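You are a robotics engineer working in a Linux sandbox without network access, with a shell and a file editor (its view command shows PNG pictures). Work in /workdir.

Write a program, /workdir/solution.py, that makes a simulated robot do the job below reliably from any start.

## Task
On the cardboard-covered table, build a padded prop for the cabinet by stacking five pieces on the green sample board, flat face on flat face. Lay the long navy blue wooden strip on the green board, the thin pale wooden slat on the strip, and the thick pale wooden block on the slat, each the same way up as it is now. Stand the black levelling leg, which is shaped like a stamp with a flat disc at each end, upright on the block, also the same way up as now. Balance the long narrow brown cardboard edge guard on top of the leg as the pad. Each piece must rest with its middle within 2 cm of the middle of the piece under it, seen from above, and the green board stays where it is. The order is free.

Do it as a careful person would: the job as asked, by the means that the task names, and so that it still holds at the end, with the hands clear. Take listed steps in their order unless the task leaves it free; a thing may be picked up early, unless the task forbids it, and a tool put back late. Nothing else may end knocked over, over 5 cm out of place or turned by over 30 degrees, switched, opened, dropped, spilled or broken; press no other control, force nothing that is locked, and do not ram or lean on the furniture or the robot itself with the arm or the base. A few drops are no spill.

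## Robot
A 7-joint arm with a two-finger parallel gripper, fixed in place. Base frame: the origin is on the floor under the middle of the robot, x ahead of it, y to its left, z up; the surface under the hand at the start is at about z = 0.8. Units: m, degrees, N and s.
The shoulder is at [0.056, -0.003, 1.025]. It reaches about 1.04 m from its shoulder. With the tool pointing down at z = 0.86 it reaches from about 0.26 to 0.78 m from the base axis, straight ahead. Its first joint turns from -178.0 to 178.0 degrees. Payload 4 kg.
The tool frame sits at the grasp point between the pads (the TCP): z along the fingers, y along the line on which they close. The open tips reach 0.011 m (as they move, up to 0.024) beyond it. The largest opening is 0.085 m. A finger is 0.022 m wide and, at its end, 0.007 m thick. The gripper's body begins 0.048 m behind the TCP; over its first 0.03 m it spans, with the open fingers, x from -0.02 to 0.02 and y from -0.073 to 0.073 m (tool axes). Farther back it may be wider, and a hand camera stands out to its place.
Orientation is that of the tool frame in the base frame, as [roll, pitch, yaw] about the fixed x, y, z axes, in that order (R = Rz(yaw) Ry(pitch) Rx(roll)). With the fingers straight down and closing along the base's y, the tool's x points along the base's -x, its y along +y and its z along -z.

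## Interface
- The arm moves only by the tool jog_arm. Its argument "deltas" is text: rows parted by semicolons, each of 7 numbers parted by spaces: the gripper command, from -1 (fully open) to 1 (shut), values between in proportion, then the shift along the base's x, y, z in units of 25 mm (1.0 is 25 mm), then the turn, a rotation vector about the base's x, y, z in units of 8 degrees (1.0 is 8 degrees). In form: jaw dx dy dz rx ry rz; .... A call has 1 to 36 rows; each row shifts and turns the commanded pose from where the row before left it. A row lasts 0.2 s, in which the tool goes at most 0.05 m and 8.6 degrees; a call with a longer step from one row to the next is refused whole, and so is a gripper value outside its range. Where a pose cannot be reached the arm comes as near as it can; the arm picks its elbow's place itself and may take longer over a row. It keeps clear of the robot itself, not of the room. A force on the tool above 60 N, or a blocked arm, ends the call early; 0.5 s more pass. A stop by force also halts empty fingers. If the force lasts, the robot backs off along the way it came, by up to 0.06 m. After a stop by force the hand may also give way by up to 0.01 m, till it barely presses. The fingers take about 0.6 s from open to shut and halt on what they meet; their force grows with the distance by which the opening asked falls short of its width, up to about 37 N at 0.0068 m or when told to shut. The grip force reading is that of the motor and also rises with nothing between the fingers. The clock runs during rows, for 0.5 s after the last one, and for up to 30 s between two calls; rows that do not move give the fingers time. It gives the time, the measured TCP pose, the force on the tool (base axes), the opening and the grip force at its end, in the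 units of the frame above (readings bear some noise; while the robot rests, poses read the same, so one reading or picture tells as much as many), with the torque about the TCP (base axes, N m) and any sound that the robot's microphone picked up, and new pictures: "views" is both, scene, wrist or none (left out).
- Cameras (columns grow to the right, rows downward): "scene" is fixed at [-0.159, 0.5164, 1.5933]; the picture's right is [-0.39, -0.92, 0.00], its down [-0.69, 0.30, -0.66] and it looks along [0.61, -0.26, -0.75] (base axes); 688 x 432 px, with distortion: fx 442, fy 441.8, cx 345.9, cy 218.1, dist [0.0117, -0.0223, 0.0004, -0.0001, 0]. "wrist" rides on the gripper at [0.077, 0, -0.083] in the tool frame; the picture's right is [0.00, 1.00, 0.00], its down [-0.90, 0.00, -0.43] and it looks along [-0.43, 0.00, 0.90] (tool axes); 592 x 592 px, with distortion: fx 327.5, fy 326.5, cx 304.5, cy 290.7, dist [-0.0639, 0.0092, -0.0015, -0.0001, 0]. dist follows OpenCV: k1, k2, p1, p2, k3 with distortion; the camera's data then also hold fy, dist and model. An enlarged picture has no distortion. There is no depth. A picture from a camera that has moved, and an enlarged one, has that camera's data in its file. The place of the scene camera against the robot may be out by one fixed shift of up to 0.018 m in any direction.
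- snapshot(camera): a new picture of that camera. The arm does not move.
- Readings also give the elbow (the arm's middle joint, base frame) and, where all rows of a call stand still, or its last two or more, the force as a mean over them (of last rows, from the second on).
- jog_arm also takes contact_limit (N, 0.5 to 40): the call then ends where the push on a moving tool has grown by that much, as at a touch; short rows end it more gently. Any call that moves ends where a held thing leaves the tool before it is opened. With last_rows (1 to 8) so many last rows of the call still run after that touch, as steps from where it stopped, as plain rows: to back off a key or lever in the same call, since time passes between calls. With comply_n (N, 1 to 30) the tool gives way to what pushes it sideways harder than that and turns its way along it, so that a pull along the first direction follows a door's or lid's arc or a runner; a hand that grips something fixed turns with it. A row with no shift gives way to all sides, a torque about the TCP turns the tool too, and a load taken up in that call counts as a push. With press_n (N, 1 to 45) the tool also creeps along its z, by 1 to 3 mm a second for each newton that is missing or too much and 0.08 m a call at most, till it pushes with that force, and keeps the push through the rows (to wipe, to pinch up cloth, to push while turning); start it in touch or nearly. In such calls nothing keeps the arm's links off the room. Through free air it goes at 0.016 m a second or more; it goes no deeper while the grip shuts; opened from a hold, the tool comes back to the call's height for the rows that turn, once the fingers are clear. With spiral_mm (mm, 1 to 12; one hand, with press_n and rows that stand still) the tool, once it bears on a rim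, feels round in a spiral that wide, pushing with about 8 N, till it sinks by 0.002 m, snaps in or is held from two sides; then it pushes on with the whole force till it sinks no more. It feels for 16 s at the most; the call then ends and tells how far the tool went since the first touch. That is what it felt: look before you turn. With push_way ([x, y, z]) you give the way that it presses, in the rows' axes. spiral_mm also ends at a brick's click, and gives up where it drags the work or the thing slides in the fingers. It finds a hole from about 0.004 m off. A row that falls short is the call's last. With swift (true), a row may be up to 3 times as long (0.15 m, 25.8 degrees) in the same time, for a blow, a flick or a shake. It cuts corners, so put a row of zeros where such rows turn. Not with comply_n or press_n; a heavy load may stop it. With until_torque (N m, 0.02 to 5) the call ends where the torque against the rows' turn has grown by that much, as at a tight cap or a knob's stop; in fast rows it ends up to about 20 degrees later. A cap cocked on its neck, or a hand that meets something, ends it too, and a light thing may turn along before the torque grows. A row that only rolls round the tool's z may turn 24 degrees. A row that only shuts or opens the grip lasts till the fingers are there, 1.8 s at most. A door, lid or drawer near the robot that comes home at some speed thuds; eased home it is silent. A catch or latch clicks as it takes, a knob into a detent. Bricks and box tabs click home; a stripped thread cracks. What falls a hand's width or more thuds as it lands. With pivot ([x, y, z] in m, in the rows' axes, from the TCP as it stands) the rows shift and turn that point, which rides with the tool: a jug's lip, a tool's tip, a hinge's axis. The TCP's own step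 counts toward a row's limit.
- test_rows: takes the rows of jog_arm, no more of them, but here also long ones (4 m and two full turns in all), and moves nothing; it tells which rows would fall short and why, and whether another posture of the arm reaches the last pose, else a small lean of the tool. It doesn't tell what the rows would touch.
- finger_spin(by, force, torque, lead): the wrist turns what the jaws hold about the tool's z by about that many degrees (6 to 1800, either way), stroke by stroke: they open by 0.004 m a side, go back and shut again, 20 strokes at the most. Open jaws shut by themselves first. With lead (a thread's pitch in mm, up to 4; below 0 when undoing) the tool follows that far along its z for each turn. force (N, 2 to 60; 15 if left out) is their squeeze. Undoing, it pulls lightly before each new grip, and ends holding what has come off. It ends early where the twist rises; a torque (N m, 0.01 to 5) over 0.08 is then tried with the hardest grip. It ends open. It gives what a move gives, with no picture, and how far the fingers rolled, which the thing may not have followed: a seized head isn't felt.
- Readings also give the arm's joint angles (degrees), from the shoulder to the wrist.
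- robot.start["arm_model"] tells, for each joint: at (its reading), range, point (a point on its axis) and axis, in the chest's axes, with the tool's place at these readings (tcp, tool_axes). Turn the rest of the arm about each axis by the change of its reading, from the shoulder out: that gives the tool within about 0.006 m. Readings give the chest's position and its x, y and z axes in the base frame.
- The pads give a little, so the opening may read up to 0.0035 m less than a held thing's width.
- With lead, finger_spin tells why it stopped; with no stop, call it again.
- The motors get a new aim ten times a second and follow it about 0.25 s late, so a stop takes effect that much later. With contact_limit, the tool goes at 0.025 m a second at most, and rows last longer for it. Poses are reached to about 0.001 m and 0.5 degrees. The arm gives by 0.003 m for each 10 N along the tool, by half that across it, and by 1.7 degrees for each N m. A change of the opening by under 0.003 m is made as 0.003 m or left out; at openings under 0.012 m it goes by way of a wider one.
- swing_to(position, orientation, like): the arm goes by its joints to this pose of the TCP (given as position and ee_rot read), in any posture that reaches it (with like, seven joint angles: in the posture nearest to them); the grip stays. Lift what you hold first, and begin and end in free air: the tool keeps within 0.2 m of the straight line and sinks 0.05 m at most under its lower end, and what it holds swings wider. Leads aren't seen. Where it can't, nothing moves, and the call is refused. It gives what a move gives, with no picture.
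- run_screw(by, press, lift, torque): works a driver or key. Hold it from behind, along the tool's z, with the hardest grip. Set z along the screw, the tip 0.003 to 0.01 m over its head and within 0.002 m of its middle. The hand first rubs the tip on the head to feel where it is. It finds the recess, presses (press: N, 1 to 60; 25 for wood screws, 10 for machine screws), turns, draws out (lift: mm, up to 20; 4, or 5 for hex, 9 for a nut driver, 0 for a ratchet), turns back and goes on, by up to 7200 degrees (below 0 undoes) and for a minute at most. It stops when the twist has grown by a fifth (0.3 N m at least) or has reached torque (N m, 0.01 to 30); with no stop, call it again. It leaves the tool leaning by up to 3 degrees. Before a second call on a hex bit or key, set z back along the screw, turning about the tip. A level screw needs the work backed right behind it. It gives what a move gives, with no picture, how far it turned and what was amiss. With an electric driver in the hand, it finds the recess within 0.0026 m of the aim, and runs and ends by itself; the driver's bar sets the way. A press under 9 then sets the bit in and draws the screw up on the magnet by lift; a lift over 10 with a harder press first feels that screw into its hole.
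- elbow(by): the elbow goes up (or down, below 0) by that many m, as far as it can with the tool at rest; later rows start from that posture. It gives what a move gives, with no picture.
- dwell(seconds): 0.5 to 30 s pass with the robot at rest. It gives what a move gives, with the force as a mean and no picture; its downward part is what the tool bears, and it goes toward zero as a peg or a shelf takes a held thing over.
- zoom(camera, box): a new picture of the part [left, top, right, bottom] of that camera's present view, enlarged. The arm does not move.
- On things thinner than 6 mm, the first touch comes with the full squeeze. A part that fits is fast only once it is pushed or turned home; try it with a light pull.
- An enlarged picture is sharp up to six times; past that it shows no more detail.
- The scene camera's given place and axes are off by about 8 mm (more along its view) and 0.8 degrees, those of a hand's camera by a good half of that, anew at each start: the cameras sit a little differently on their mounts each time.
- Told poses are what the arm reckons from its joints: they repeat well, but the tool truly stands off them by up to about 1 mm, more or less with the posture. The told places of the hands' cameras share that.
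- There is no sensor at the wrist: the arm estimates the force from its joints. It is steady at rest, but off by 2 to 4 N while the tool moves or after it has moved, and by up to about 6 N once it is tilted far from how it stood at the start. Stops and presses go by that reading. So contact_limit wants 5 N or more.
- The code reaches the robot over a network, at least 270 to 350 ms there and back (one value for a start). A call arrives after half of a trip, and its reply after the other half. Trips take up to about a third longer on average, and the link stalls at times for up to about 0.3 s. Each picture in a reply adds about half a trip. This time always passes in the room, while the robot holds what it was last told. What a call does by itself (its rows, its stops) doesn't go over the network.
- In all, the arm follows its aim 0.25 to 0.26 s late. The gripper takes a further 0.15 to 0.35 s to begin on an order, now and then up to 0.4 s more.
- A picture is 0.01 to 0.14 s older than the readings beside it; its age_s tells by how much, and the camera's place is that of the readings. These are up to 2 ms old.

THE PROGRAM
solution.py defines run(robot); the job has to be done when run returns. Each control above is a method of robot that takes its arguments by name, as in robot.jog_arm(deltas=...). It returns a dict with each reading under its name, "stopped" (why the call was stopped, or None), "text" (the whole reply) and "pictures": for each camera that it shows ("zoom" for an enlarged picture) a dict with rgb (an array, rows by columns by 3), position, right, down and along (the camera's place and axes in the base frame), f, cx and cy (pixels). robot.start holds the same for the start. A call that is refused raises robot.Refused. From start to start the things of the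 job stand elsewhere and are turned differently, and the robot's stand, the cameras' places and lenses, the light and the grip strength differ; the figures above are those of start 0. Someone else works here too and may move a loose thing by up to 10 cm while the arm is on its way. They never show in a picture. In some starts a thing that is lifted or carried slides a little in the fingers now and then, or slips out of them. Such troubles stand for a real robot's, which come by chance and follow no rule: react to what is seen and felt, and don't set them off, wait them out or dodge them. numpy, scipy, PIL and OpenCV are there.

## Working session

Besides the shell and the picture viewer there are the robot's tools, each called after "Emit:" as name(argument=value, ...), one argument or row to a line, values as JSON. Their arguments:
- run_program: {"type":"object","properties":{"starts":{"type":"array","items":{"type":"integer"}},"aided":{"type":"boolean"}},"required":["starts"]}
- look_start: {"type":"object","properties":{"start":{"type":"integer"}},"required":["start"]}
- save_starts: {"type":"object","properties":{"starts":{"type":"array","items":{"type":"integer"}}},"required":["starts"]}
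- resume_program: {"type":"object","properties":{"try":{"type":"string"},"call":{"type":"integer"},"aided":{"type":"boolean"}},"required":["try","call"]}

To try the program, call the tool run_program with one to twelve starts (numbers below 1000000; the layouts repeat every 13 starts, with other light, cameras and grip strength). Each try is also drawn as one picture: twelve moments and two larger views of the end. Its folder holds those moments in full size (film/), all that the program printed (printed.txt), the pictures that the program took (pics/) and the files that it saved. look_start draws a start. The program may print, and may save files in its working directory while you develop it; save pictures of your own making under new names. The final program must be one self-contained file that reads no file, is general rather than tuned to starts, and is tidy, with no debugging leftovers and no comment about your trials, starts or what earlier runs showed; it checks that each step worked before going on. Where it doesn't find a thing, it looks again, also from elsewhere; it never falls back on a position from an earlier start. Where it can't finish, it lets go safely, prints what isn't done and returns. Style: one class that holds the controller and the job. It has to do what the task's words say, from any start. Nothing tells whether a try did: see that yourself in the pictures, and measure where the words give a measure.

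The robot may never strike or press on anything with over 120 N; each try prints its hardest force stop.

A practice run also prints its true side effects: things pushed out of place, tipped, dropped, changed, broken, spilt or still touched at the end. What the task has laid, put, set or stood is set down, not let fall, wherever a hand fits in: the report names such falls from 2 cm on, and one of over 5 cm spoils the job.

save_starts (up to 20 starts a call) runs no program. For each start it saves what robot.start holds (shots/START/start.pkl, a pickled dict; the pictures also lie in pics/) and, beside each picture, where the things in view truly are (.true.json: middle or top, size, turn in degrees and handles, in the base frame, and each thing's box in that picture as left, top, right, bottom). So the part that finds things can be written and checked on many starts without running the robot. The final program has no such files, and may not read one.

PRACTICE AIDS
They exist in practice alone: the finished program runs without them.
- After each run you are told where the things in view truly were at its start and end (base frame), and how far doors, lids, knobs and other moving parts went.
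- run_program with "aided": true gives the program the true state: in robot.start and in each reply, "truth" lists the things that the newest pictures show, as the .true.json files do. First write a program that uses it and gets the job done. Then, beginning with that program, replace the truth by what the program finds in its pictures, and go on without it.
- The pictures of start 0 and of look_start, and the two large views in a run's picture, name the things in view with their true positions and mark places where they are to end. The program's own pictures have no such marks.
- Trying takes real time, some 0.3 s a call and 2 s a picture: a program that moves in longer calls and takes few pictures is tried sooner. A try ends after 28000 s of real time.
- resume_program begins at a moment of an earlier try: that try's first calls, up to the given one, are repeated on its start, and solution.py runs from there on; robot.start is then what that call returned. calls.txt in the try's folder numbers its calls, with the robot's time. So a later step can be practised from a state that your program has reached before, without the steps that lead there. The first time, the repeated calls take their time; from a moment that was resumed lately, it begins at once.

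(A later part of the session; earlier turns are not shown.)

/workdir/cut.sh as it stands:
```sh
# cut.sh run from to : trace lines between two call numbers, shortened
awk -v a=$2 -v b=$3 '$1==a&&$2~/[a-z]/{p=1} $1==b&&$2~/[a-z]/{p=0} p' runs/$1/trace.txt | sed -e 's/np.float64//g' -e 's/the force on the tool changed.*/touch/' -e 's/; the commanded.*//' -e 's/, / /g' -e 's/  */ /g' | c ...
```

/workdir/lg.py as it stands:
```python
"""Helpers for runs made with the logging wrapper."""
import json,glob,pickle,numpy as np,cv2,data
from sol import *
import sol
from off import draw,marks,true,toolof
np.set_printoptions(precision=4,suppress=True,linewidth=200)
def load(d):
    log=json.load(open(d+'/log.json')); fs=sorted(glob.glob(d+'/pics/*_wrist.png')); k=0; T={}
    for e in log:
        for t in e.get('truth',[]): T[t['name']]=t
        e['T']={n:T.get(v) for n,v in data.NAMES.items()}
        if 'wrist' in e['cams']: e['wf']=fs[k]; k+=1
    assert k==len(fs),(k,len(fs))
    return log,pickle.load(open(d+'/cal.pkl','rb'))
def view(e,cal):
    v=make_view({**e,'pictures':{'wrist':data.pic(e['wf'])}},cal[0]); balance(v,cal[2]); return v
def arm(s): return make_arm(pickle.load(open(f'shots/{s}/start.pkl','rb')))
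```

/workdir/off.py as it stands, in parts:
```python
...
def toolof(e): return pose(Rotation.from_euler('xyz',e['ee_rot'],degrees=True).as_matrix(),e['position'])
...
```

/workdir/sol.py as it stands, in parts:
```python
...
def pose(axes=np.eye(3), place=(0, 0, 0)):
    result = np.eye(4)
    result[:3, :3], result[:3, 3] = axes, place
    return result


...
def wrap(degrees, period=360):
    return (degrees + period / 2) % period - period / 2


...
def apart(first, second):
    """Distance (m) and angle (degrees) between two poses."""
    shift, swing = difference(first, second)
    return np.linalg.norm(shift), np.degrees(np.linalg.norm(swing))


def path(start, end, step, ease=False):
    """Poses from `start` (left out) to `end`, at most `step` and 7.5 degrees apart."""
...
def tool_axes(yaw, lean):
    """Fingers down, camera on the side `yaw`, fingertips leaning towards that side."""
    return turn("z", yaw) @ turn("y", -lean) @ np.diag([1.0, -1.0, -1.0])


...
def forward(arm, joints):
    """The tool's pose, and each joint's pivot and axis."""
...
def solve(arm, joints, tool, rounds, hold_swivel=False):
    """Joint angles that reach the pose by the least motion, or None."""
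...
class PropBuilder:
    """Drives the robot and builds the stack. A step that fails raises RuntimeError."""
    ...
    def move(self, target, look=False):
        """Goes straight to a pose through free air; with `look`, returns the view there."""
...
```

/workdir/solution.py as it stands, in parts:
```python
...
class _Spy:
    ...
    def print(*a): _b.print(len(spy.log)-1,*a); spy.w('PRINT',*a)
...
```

```bash
cd /workdir && cat > t25.py <<'EOF'
from lg import *
import os,sys
A=arm(0)
rows=[]
for d in sorted(glob.glob('runs/01[0-9]_*')+glob.glob('runs/02*')):
    if not os.path.exists(d+'/log.json'): continue
    L=json.load(open(d+'/log.json'))
    for a,b in zip(L,L[1:]):
        if b['tag'].endswith('swing') : continue
        q=np.radians(a['joint angles']); ta,tb=toolof(a),toolof(b)
        if apart(ta,tb)[1]<10 and apart(ta,tb)[0]<0.05: continue
        m6=abs(q[5]); ez=9
        for p in path(ta,tb,0.03):
            q2=solve(A,q,p,20)
            if q2 is None: break
            q=q2; m6=min(m6,abs(q[5])); ez=min(ez,forward(A,q)[1][3][2])
        dq=np.abs(wrap(np.degrees(q)-b['joint angles']))[:4].max()
        rows.append((np.degrees(m6),dq,b['elbow'][2],ez,a['elbow'][2],apart(ta,tb)[1],d[5:],b['n'],b['tag'].split('/',1)[0],np.round(a['joint angles']).astype(int),np.round(b['joint angles']).astype(int)))
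pickle.dump(rows,open('v/elb.pkl','wb'))
R=np.array([r[:6] for r in rows])
for turnsel,nm in ((R[:,5]>10,'turning'),(R[:,5]<=10,'straight')):
  for lo,hi in((0,5),(5,10),(10,15),(15,20),(20,25),(25,30),(30,40),(40,180)):
    s=R[(R[:,0]>=lo)&(R[:,0]<hi)&turnsel]
    if len(s): print(nm,lo,hi,len(s),'joint miss p50/max',np.percentile(s[:,1],[50,100]).round(),'min elbow',s[:,2].min().round(2),'max drop',(s[:,4]-s[:,2]).max().round(2),'n low',(s[:,2]<1.15).sum())
for r in sorted([r for r in rows if r[5]<=10],key=lambda r:r[2]-r[4])[:6]: print(np.round(r[:6],2),*r[6:])
EOF
OMP_NUM_THREADS=1 python3 t25.py
cat sol.py > solution.py; cat >> solution.py <<'EOF'

def run(robot):
    s=robot.start
    j=PropBuilder.__new__(PropBuilder); j.robot=robot; j.reading=s; j.opening=0; j.held=None
    def show(t):
        r=j.reading; print(t,r['time'],r['position'],r['ee_rot'],[round(x) for x in r['joint angles']],r['elbow'],r['stopped'],[l for l in r['text'].split('\n') if 'elbow' in l and not l.startswith('elbow:')])
    show('start')
    j.reading=robot.elbow(by=0.2); show('elbow at top')
    end=pose(tool_axes(120+7,66),(0.389,0.255,1.0104))
    way=path(j.tool,end,0.02); n=len(way)
    for k in range(1,5):
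        j.move(way[n*k//4-1]); show('move')
        if j.reading['elbow'][2]<1.33:
            j.reading=robot.elbow(by=0.2); show('elbow')
EOF
```

```text
turning 0 5 4 joint miss p50/max [11. 12.] min elbow 1.06 max drop 0.28 n low 1
turning 5 10 2 joint miss p50/max [ 7. 12.] min elbow 1.05 max drop 0.28 n low 1
turning 10 15 10 joint miss p50/max [13. 54.] min elbow 1.0 max drop 0.33 n low 5
turning 15 20 14 joint miss p50/max [ 2. 67.] min elbow 1.04 max drop 0.31 n low 1
turning 20 25 25 joint miss p50/max [ 5. 63.] min elbow 1.04 max drop 0.33 n low 4
turning 25 30 9 joint miss p50/max [10. 70.] min elbow 1.01 max drop 0.36 n low 4
turning 30 40 24 joint miss p50/max [ 1. 18.] min elbow 1.2 max drop 0.12 n low 0
turning 40 180 1150 joint miss p50/max [ 1. 98.] min elbow 1.02 max drop 0.18 n low 2
straight 5 10 3 joint miss p50/max [0. 0.] min elbow 1.3 max drop 0.06 n low 0
straight 10 15 59 joint miss p50/max [1. 6.] min elbow 1.29 max drop 0.13 n low 0
straight 15 20 23 joint miss p50/max [ 0. 11.] min elbow 1.15 max drop 0.09 n low 0
straight 20 25 55 joint miss p50/max [0. 5.] min elbow 1.3 max drop 0.13 n low 0
straight 25 30 37 joint miss p50/max [0. 3.] min elbow 1.2 max drop 0.05 n low 0
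straight 30 40 241 joint miss p50/max [0. 4.] min elbow 1.22 max drop 0.13 n low 0
straight 40 180 1931 joint miss p50/max [ 0. 99.] min elbow 0.99 max drop 0.19 n low 28
[69.72  0.4   1.22  1.22  1.41  0.41] 011_start14 63 pick [ 26  24  -2  91 -65  74 112] [ 30  63  -1  56 -67  71 116]
[50.12  1.22  1.26  1.26  1.43  0.1 ] 022_start133 132 pick [ 32  15  -4 100 -65  57 102] [ 38  56  -2  66 -70  52 108]
[84.43  0.26  1.25  1.25  1.41  0.22] 018_start14 24 pick [ 28  22   2  62  -1  96 -69] [ 28  58   3  36  -2  86 -69]
[84.4   0.56  1.25  1.25  1.42  0.72] 013_start11 29 pick [ 27  22   0  62   0  96 -72] [ 28  58   2  36  -1  86 -71]
[83.43  0.39  1.25  1.25  1.42  0.  ] 022_start128 27 pick [ 27  22   1  62   0  96 -72] [ 27  57   2  38  -2  85 -71]
[83.73  0.5   1.25  1.25  1.42  0.  ] 011_start24 25 pick [ 26  22  -1  62   0  96 -72] [ 27  57   1  38  -1  85 -71]
```

Emit:
resume_program(
  try="runs/022_start127",
  call=80,
  aided=true,
)

```text
start 127: the program ran to its end; ended at 269 s after 7 calls; force stops 0; side effects: levelling leg is still touched; picture: runs/023_start127/film.png
truly, at the start (base frame, m): filler offcut middle [0.604, 0.36, 0.809], turned -45.0 degrees; sage finish sample middle [0.387, 0.258, 0.806], turned 120.0 degrees; face frame rail middle [0.194, 0.527, 0.809], turned 45.0 degrees; corner block middle [0.498, 0.168, 0.83], turned -45.0 degrees; levelling leg middle [0.479, 0.646, 0.855], turned 158.0 degrees; cardboard edge guard middle [0.423, 0.497, 0.813], turned -77.0 degrees
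truly, at the end (base frame, m): filler offcut middle [0.388, 0.256, 0.821], turned 30.0 degrees; sage finish sample middle [0.387, 0.258, 0.806], turned 120.0 degrees; face frame rail middle [0.389, 0.256, 0.84], turned 120.0 degrees; corner block middle [0.389, 0.256, 0.88], turned 30.0 degrees; levelling leg middle [0.385, 0.259, 0.992], turned -121.0 degrees; cardboard edge guard middle [0.423, 0.497, 0.813], turned -77.0 degrees; impact driver middle [0.711, 0.116, 0.832], turned 125.0 degrees
truly, parts that move: impact driver trigger slides from 0 (shut) to 8 (open) mm: -0 at the start, -0 to -0 on the way, -0 at the end; near hanging rail screw slides from 0 (shut) to 8 (open) mm: 0 at the start, 0 to 0 on the way, 0 at the end
start 250.6 [0.5641, 0.5999, 1.0107] [179.6, -66.1, 46.8] [52, 40, 1, 93, -14, -19, 11] [0.2289, 0.21, 1.348] None []
elbow at top 252.1 [0.564, 0.6, 1.0099] [179.6, -66.1, 46.8] [52, 40, 1, 93, -14, -19, 11] [0.2289, 0.21, 1.348] None []
move 254.2 [0.521, 0.5136, 1.0108] [179.5, -65.9, 67.0] [9, 41, -42, 106, 29, -18, 6] [0.3291, 0.0329, 1.3459] None []
move 256.4 [0.4762, 0.4274, 1.0091] [179.9, -66.1, 86.8] [-23, 70, -86, 107, 54, 16, 19] [0.4169, -0.164, 1.177] None []
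elbow 262.0 [0.476, 0.4275, 1.0092] [179.8, -66.1, 87.0] [-14, 46, -54, 107, -70, 25, 129] [0.3461, -0.08, 1.3231] None []
move 264.1 [0.4334, 0.3406, 1.0101] [-179.3, -65.9, 106.1] [-19, 45, -45, 100, -45, 55, 120] [0.3349, -0.104, 1.3261] None []
elbow 266.3 [0.4332, 0.3412, 1.0106] [-179.6, -65.9, 106.3] [0, 37, -14, 101, -63, 71, 133] [0.3109, -0.0081, 1.3629] None []
move 268.4 [0.389, 0.2541, 1.0102] [179.9, -66.1, 127.2] [-5, 41, -12, 93, -45, 91, 138] [0.3319, -0.028, 1.345] None []
```

```bash
cd /workdir && python3 - <<'EOF'
from lg import *
import os
S={}
for p in glob.glob('shots/*/start.pkl'):
    s=pickle.load(open(p,'rb')); S[int(p.split('/')[1])]=(s['position'],s['joint angles'],s['elbow'])
for d in glob.glob('runs/02[12]*'):
    s=json.load(open(d+'/log.json'))[0]; S[int(d.split('start')[1])]=(s['position'],s['joint angles'],s['elbow'])
P=np.array([v[0] for v in S.values()]); b=np.degrees(np.arctan2(P[:,1],P[:,0]-0.056))
print(len(S),'z',np.percentile(P[:,2],[0,5,50,95,100]),'bearing',np.percentile(b,[0,5,50,95,100]))
for k,bb in sorted(zip(S,b),key=lambda x:-x[1])[:9]: print(k,round(bb),*S[k])
EOF
grep -h 'leave_mast' runs/0[12]*/trace.txt | cut -c1-170 | sort -u | head; sh cut.sh 022_start128 88 95 | cut -c1-170;  python3 t20.py runs/022_start128 guard 90,91,94 0.8
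```

```text
63 z [1.0678 1.0736 1.1221 1.1694 1.178 ] bearing [-4.3577  1.4097 50.5368 92.5581 99.0915]
127 99 [-0.0042, 0.3762, 1.0779] [97.7, 9.8, -2.1, 89.8, 0.4, 80.4, 80.1] [0.0559, 0.0711, 1.439]
21 96 [0.0166, 0.3758, 1.1047] [95.1, 9.0, -1.6, 85.8, 0.3, 85.2, 83.5] [0.06, 0.0659, 1.44]
27 93 [0.0371, 0.3739, 1.1239] [92.4, 8.3, -1.0, 83.1, 0.1, 88.7, 86.4] [0.063, 0.0611, 1.4408]
135 93 [0.0355, 0.4367, 1.0762] [93.9, 17.3, 1.3, 80.2, -0.5, 82.5, 87.4] [0.0571, 0.125, 1.427]
18 91 [0.0456, 0.4281, 1.1019] [96.3, 15.7, 6.4, 77.7, -1.8, 86.7, 89.9] [0.053, 0.114, 1.4299]
37 90 [0.0559, 0.3715, 1.1625] [93.8, 7.9, 4.2, 76.5, -0.6, 95.6, 90.3] [0.0609, 0.059, 1.4411]
3 84 [0.0968, 0.363, 1.097] [83.1, 7.2, -1.1, 89.3, 0.2, 83.5, 95.8] [0.0721, 0.052, 1.4421]
10 82 [0.1055, 0.3616, 1.1208] [82.4, 6.9, -0.3, 85.4, 0.1, 87.7, 97.3] [0.072, 0.0489, 1.4432]
125 77 [0.1483, 0.4058, 1.0816] [75.0, 14.3, -3.3, 83.4, 0.8, 82.2, 101.6] [0.0921, 0.0979, 1.433]
1 survey/leave_mast 1.7 [0.2901, 0.3276, 1.1175] [-180.0, -0.1, 180.0] J [58, 12, 4, 80, -1, 88, 126] F [-1.9, -1.2, -0.4] 0.0851 0.0  
1 survey/leave_mast 1.8 [0.2905, 0.3269, 1.1382] [-180.0, -0.1, -180.0] J [57, 12, 3, 76, -1, 92, 126] F [-1.3, -0.5, -0.2] 0.0851 0.2  
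1 survey/leave_mast 2.1 [0.2897, 0.3271, 1.1396] [180.0, -0.1, 179.9] J [58, 12, 5, 76, -1, 92, 126] F [0.3, 0.5, -0.2] 0.0853 0.1  
1 survey/leave_mast 2.7 [0.2899, 0.3273, 1.1208] [180.0, 0.1, 179.9] J [61, 12, 8, 80, -2, 89, 127] F [-0.1, -1.3, 0.5] 0.0853 0.0  
1 survey/leave_mast 3.1 [0.2899, 0.3276, 1.1627] [180.0, -0.1, -180.0] J [68, 12, 18, 72, -4, 97, 129] F [-1.9, 0.7, -0.4] 0.0851 0.0  
1 survey/leave_mast 3.5 [0.2897, 0.3276, 1.1044] [180.0, 0.0, -179.9] J [66, 12, 15, 83, -3, 86, 129] F [-0.1, 1.6, 2.2] 0.0851 0.1  
1 survey/leave_mast 3.6 [0.3063, 0.3509, 1.1017] [-180.0, -0.1, 179.9] J [66, 16, 16, 78, -4, 87, 129] F [0.0, 1.3, 0.3] 0.0852 0.1  
2 survey/leave_mast 3.4 [0.0595, 0.3655, 1.1056] [179.9, -0.1, 180.0] J [102, 7, 15, 88, -2, 85, 92] F [0.9, 3.3, -0.9] 0.0851 0.0  out of reach, approached as far as the
2 survey/leave_mast 4.1 [0.3084, 0.3537, 1.1558] [180.0, 0.0, 180.0] J [63, 16, 13, 67, -4, 97, 129] F [-0.5, 0.4, 1.2] 0.0851 0.0  
2 survey/leave_mast 4.1 [0.3139, 0.3617, 1.1535] [179.9, -0.1, 180.0] J [57, 18, 4, 65, -2, 97, 126] F [-1.7, -1.5, -0.5] 0.0853 0.1  
88 pick/approach/set_opening 229.8 [0.3828 0.3417 1.1401] [179.9 0.0 103.0] J [46 22 -2 62 1 96 56] F [0.5 -1.6 0.4] 0.0543 0.0 
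89 pick/approach/move 232.8 [0.4842 0.4001 0.919] [179.9 -23.8 103.0] J [26 38 -9 82 -21 54 82] F [-0.3 -2.4 1.2] 0.0543 0.1 PIC
 fit1 guard m0.95/1.00 s10/10 at [0.4736 0.4461 0.8117] tilt 0.2 moved [ 0.1 -0.9 0.5] err [ 0.6 0.1 -1.3] 0
90 pick/approach/move 234.2 [0.4815 0.4084 0.8972] [179.8 -24.5 103.0] J [26 40 -10 83 -22 50 82] F [-1.1 -0.4 0.7] 0.0543 0.1 PIC
 fit1 guard m0.95/1.00 s9/9 at [0.4738 0.4461 0.8119] tilt 0.2 moved [ 0.2 -0. 0.3] err [ 0.8 0.1 -1.1] 0
91 pick/approach/move 235.9 [0.4789 0.4232 0.8649] [179.8 -23.8 103.5] J [28 43 -10 83 -21 46 82] F [1.6 -1.6 0.8] 0.0543 0.1 PIC
 fit1 guard m0.00/0.73 s0/0 at [0.4667 0.4442 0.8125] tilt 0.2 moved [-7.1 -1.9 0.5] err [-14.3 71.2 -0.5] 0
92 pick/approach/move 237.3 [0.4723 0.4205 0.8665] [179.7 -23.8 103.0] J [28 42 -10 85 -21 45 82] F [1.0 -0.6 0.0] 0.0543 0.1 
93 pick 240.5 [0.4679 0.4374 0.8286] [-179.9 -24.1 102.8] J [29 47 -11 85 -22 41 82] F [-0.2 -2.2 1.2] 0.0543 0.1 
94 pick/set_opening 242.2 [0.4677 0.4375 0.8284] [-179.9 -24.1 102.8] J [29 47 -11 85 -22 41 82] F [-0.3 -2.1 1.2] 0.0275 18.3 PIC
PRINT Looking again: the guard does not sit rightly in the fingers.
```

View /workdir/v/t20.png

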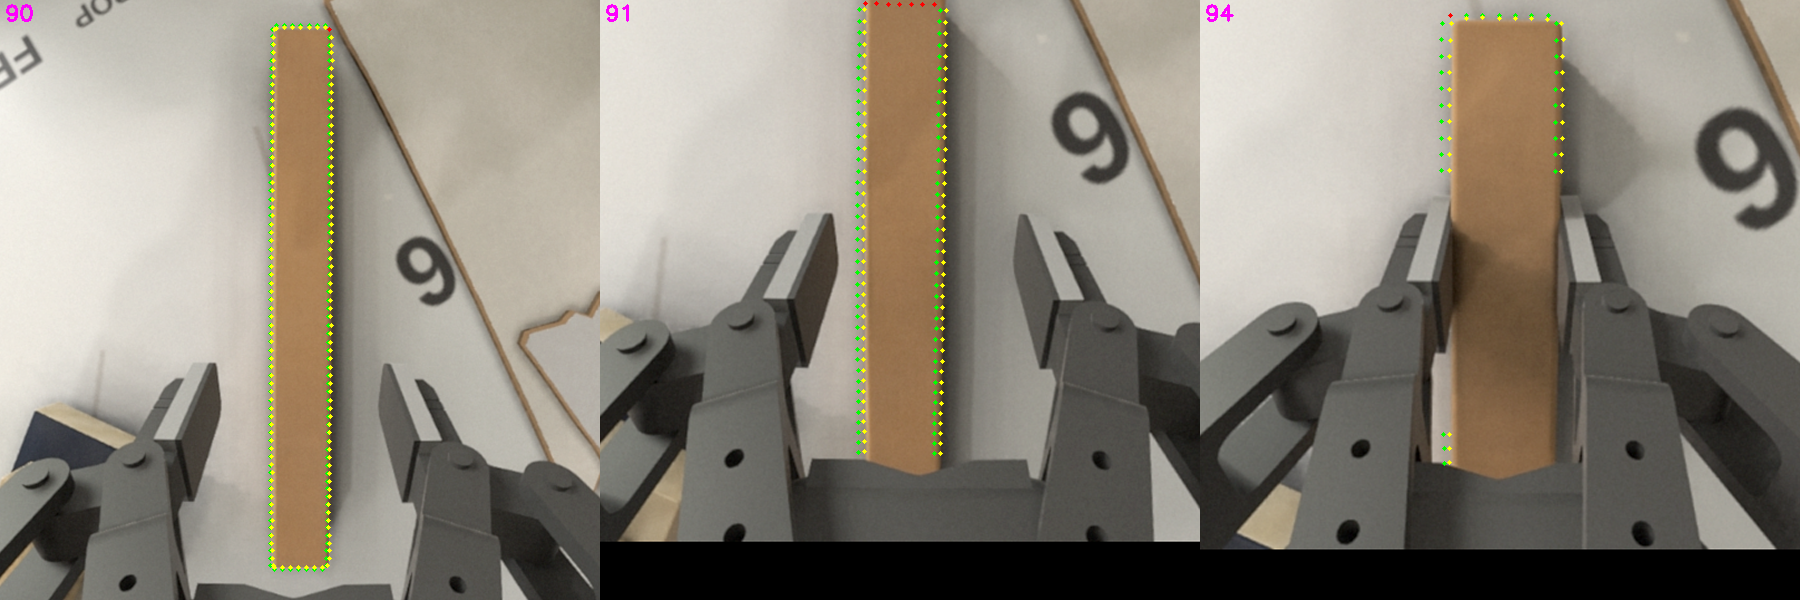

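```bash
cd /workdir && ls && cat build.sh && wc -l src/*.py && cat src/e_arm.py
```

```text
aided1.py
anom.py
ba.py
build.sh
cal.pkl
cal2.pkl
cam.py
cs.py
cut.sh
data.py
dbg_tail.py
ed.py
final_candidate_1.py
kin.py
lg.py
mc.py
mcv.py
mksab.py
mont.py
off.py
ov.py
pics
prep.py
probe.py
probe_drag.py
runs
sabotage.py
shots
sol.py
sol_old.py
solution.py
src
src_v1
src_v2
src_v3
src_v4
start0
t1.py
t10.py
t11.py
t12.py
t13.py
t14.py
t15.py
t16.py
t17.py
t18.py
t19.py
t2.py
t20.py
t21.py
t22.py
t23.py
t24.py
t25.py
t3.py
t4.py
t5.py
t6.py
t7.py
t8.py
t9.py
tr.py
tri.py
v
cd /workdir && cat src/[a-z]_*.py > sol.py && cat sol.py dbg_tail.py > solution.py
  295 src/a_geom.py
  127 src/b_view.py
  180 src/c_fit.py
   43 src/d_room.py
   67 src/e_arm.py
  765 src/f_job.py
 1477 total

# ---------------------------------------------------------------- the arm

MAST = np.array([-0.055, 0.19])  # on the robot's stand, behind and to the left of the arm


def make_arm(start):
    model = start["arm_model"]
    chest = pose(np.array(start["chest axes"]).T, start["chest position"])
    return SimpleNamespace(
        at=np.radians(model["at"]), limits=np.radians(model["range"]),
        pivots=to_outer(chest, np.array(model["point"])),
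        axes=unit(np.array(model["axis"])) @ chest[:3, :3].T,
        tool=chest @ pose(np.array(model["tool_axes"]).T, model["tcp"]))


def forward(arm, joints):
    """The tool's pose, and each joint's pivot and axis."""
    turned, shift = np.eye(3), np.zeros(3)
    pivots, axes = np.empty((7, 3)), np.empty((7, 3))
    for i in range(7):
        pivots[i], axes[i] = turned @ arm.pivots[i] + shift, turned @ arm.axes[i]
        turned = turned @ rotation(arm.axes[i] * (joints[i] - arm.at[i]))
        shift = pivots[i] - turned @ arm.pivots[i]
    return pose(turned, shift) @ arm.tool, pivots, axes


def solve(arm, joints, tool, rounds, hold_swivel=False):
    """Joint angles that reach the pose by the least motion, or None."""
    for _ in range(rounds):
        now, pivots, axes = forward(arm, joints)
        swing = cv2.Rodrigues(tool[:3, :3] @ now[:3, :3].T)[0][:, 0]
        miss = np.r_[(tool - now)[:3, 3], 0.3 * swing]
        if np.linalg.norm(miss) < 0.001:
            return joints
        slopes = np.c_[np.cross(axes, now[:3, 3] - pivots), 0.3 * axes].T
        slopes[:, 2] *= not hold_swivel
        step = slopes.T @ np.linalg.solve(slopes @ slopes.T + 1e-4 * np.eye(6), miss)
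        joints = joints + step * min(1, 0.3 / np.abs(step).max())
    return None


def slack(arm, joints):
    """Degrees to the nearest joint limit, or to a straight elbow or wrist."""
    room = np.r_[joints - arm.limits[:, 0], arm.limits[:, 1] - joints]
    return np.degrees(min(room.min(), joints[3] - 0.2, abs(joints[5]) + 0.1))


def mast_distance(pivots):
    """Distance of the middle line of upper arm and forearm from that of the mast."""
    line = np.linspace(pivots[[1, 3], :2], pivots[[3, 5], :2], 12)
    return np.linalg.norm(line - MAST, axis=-1).min()


def posture(arm, tool):
    """Joint angles for a pose with the elbow up and the forearm little twisted, or None."""
    bearing = heading(backed(tool, 0.3)[:3, 3] - arm.pivots[0])
    roll = wrap(heading(tool[:3, 1]) + 90 - bearing)
    options = []
    for bend in (60, -40):
        joints = solve(arm, np.radians([bearing, 15, 0, 95, 0, bend, roll]), tool, 40, True)
        if joints is not None:
            joints = np.radians(wrap(np.degrees(joints)))
            if slack(arm, joints) > 3:
                options.append(joints)
    return min(options, key=lambda joints: abs(joints[4]), default=None)
```

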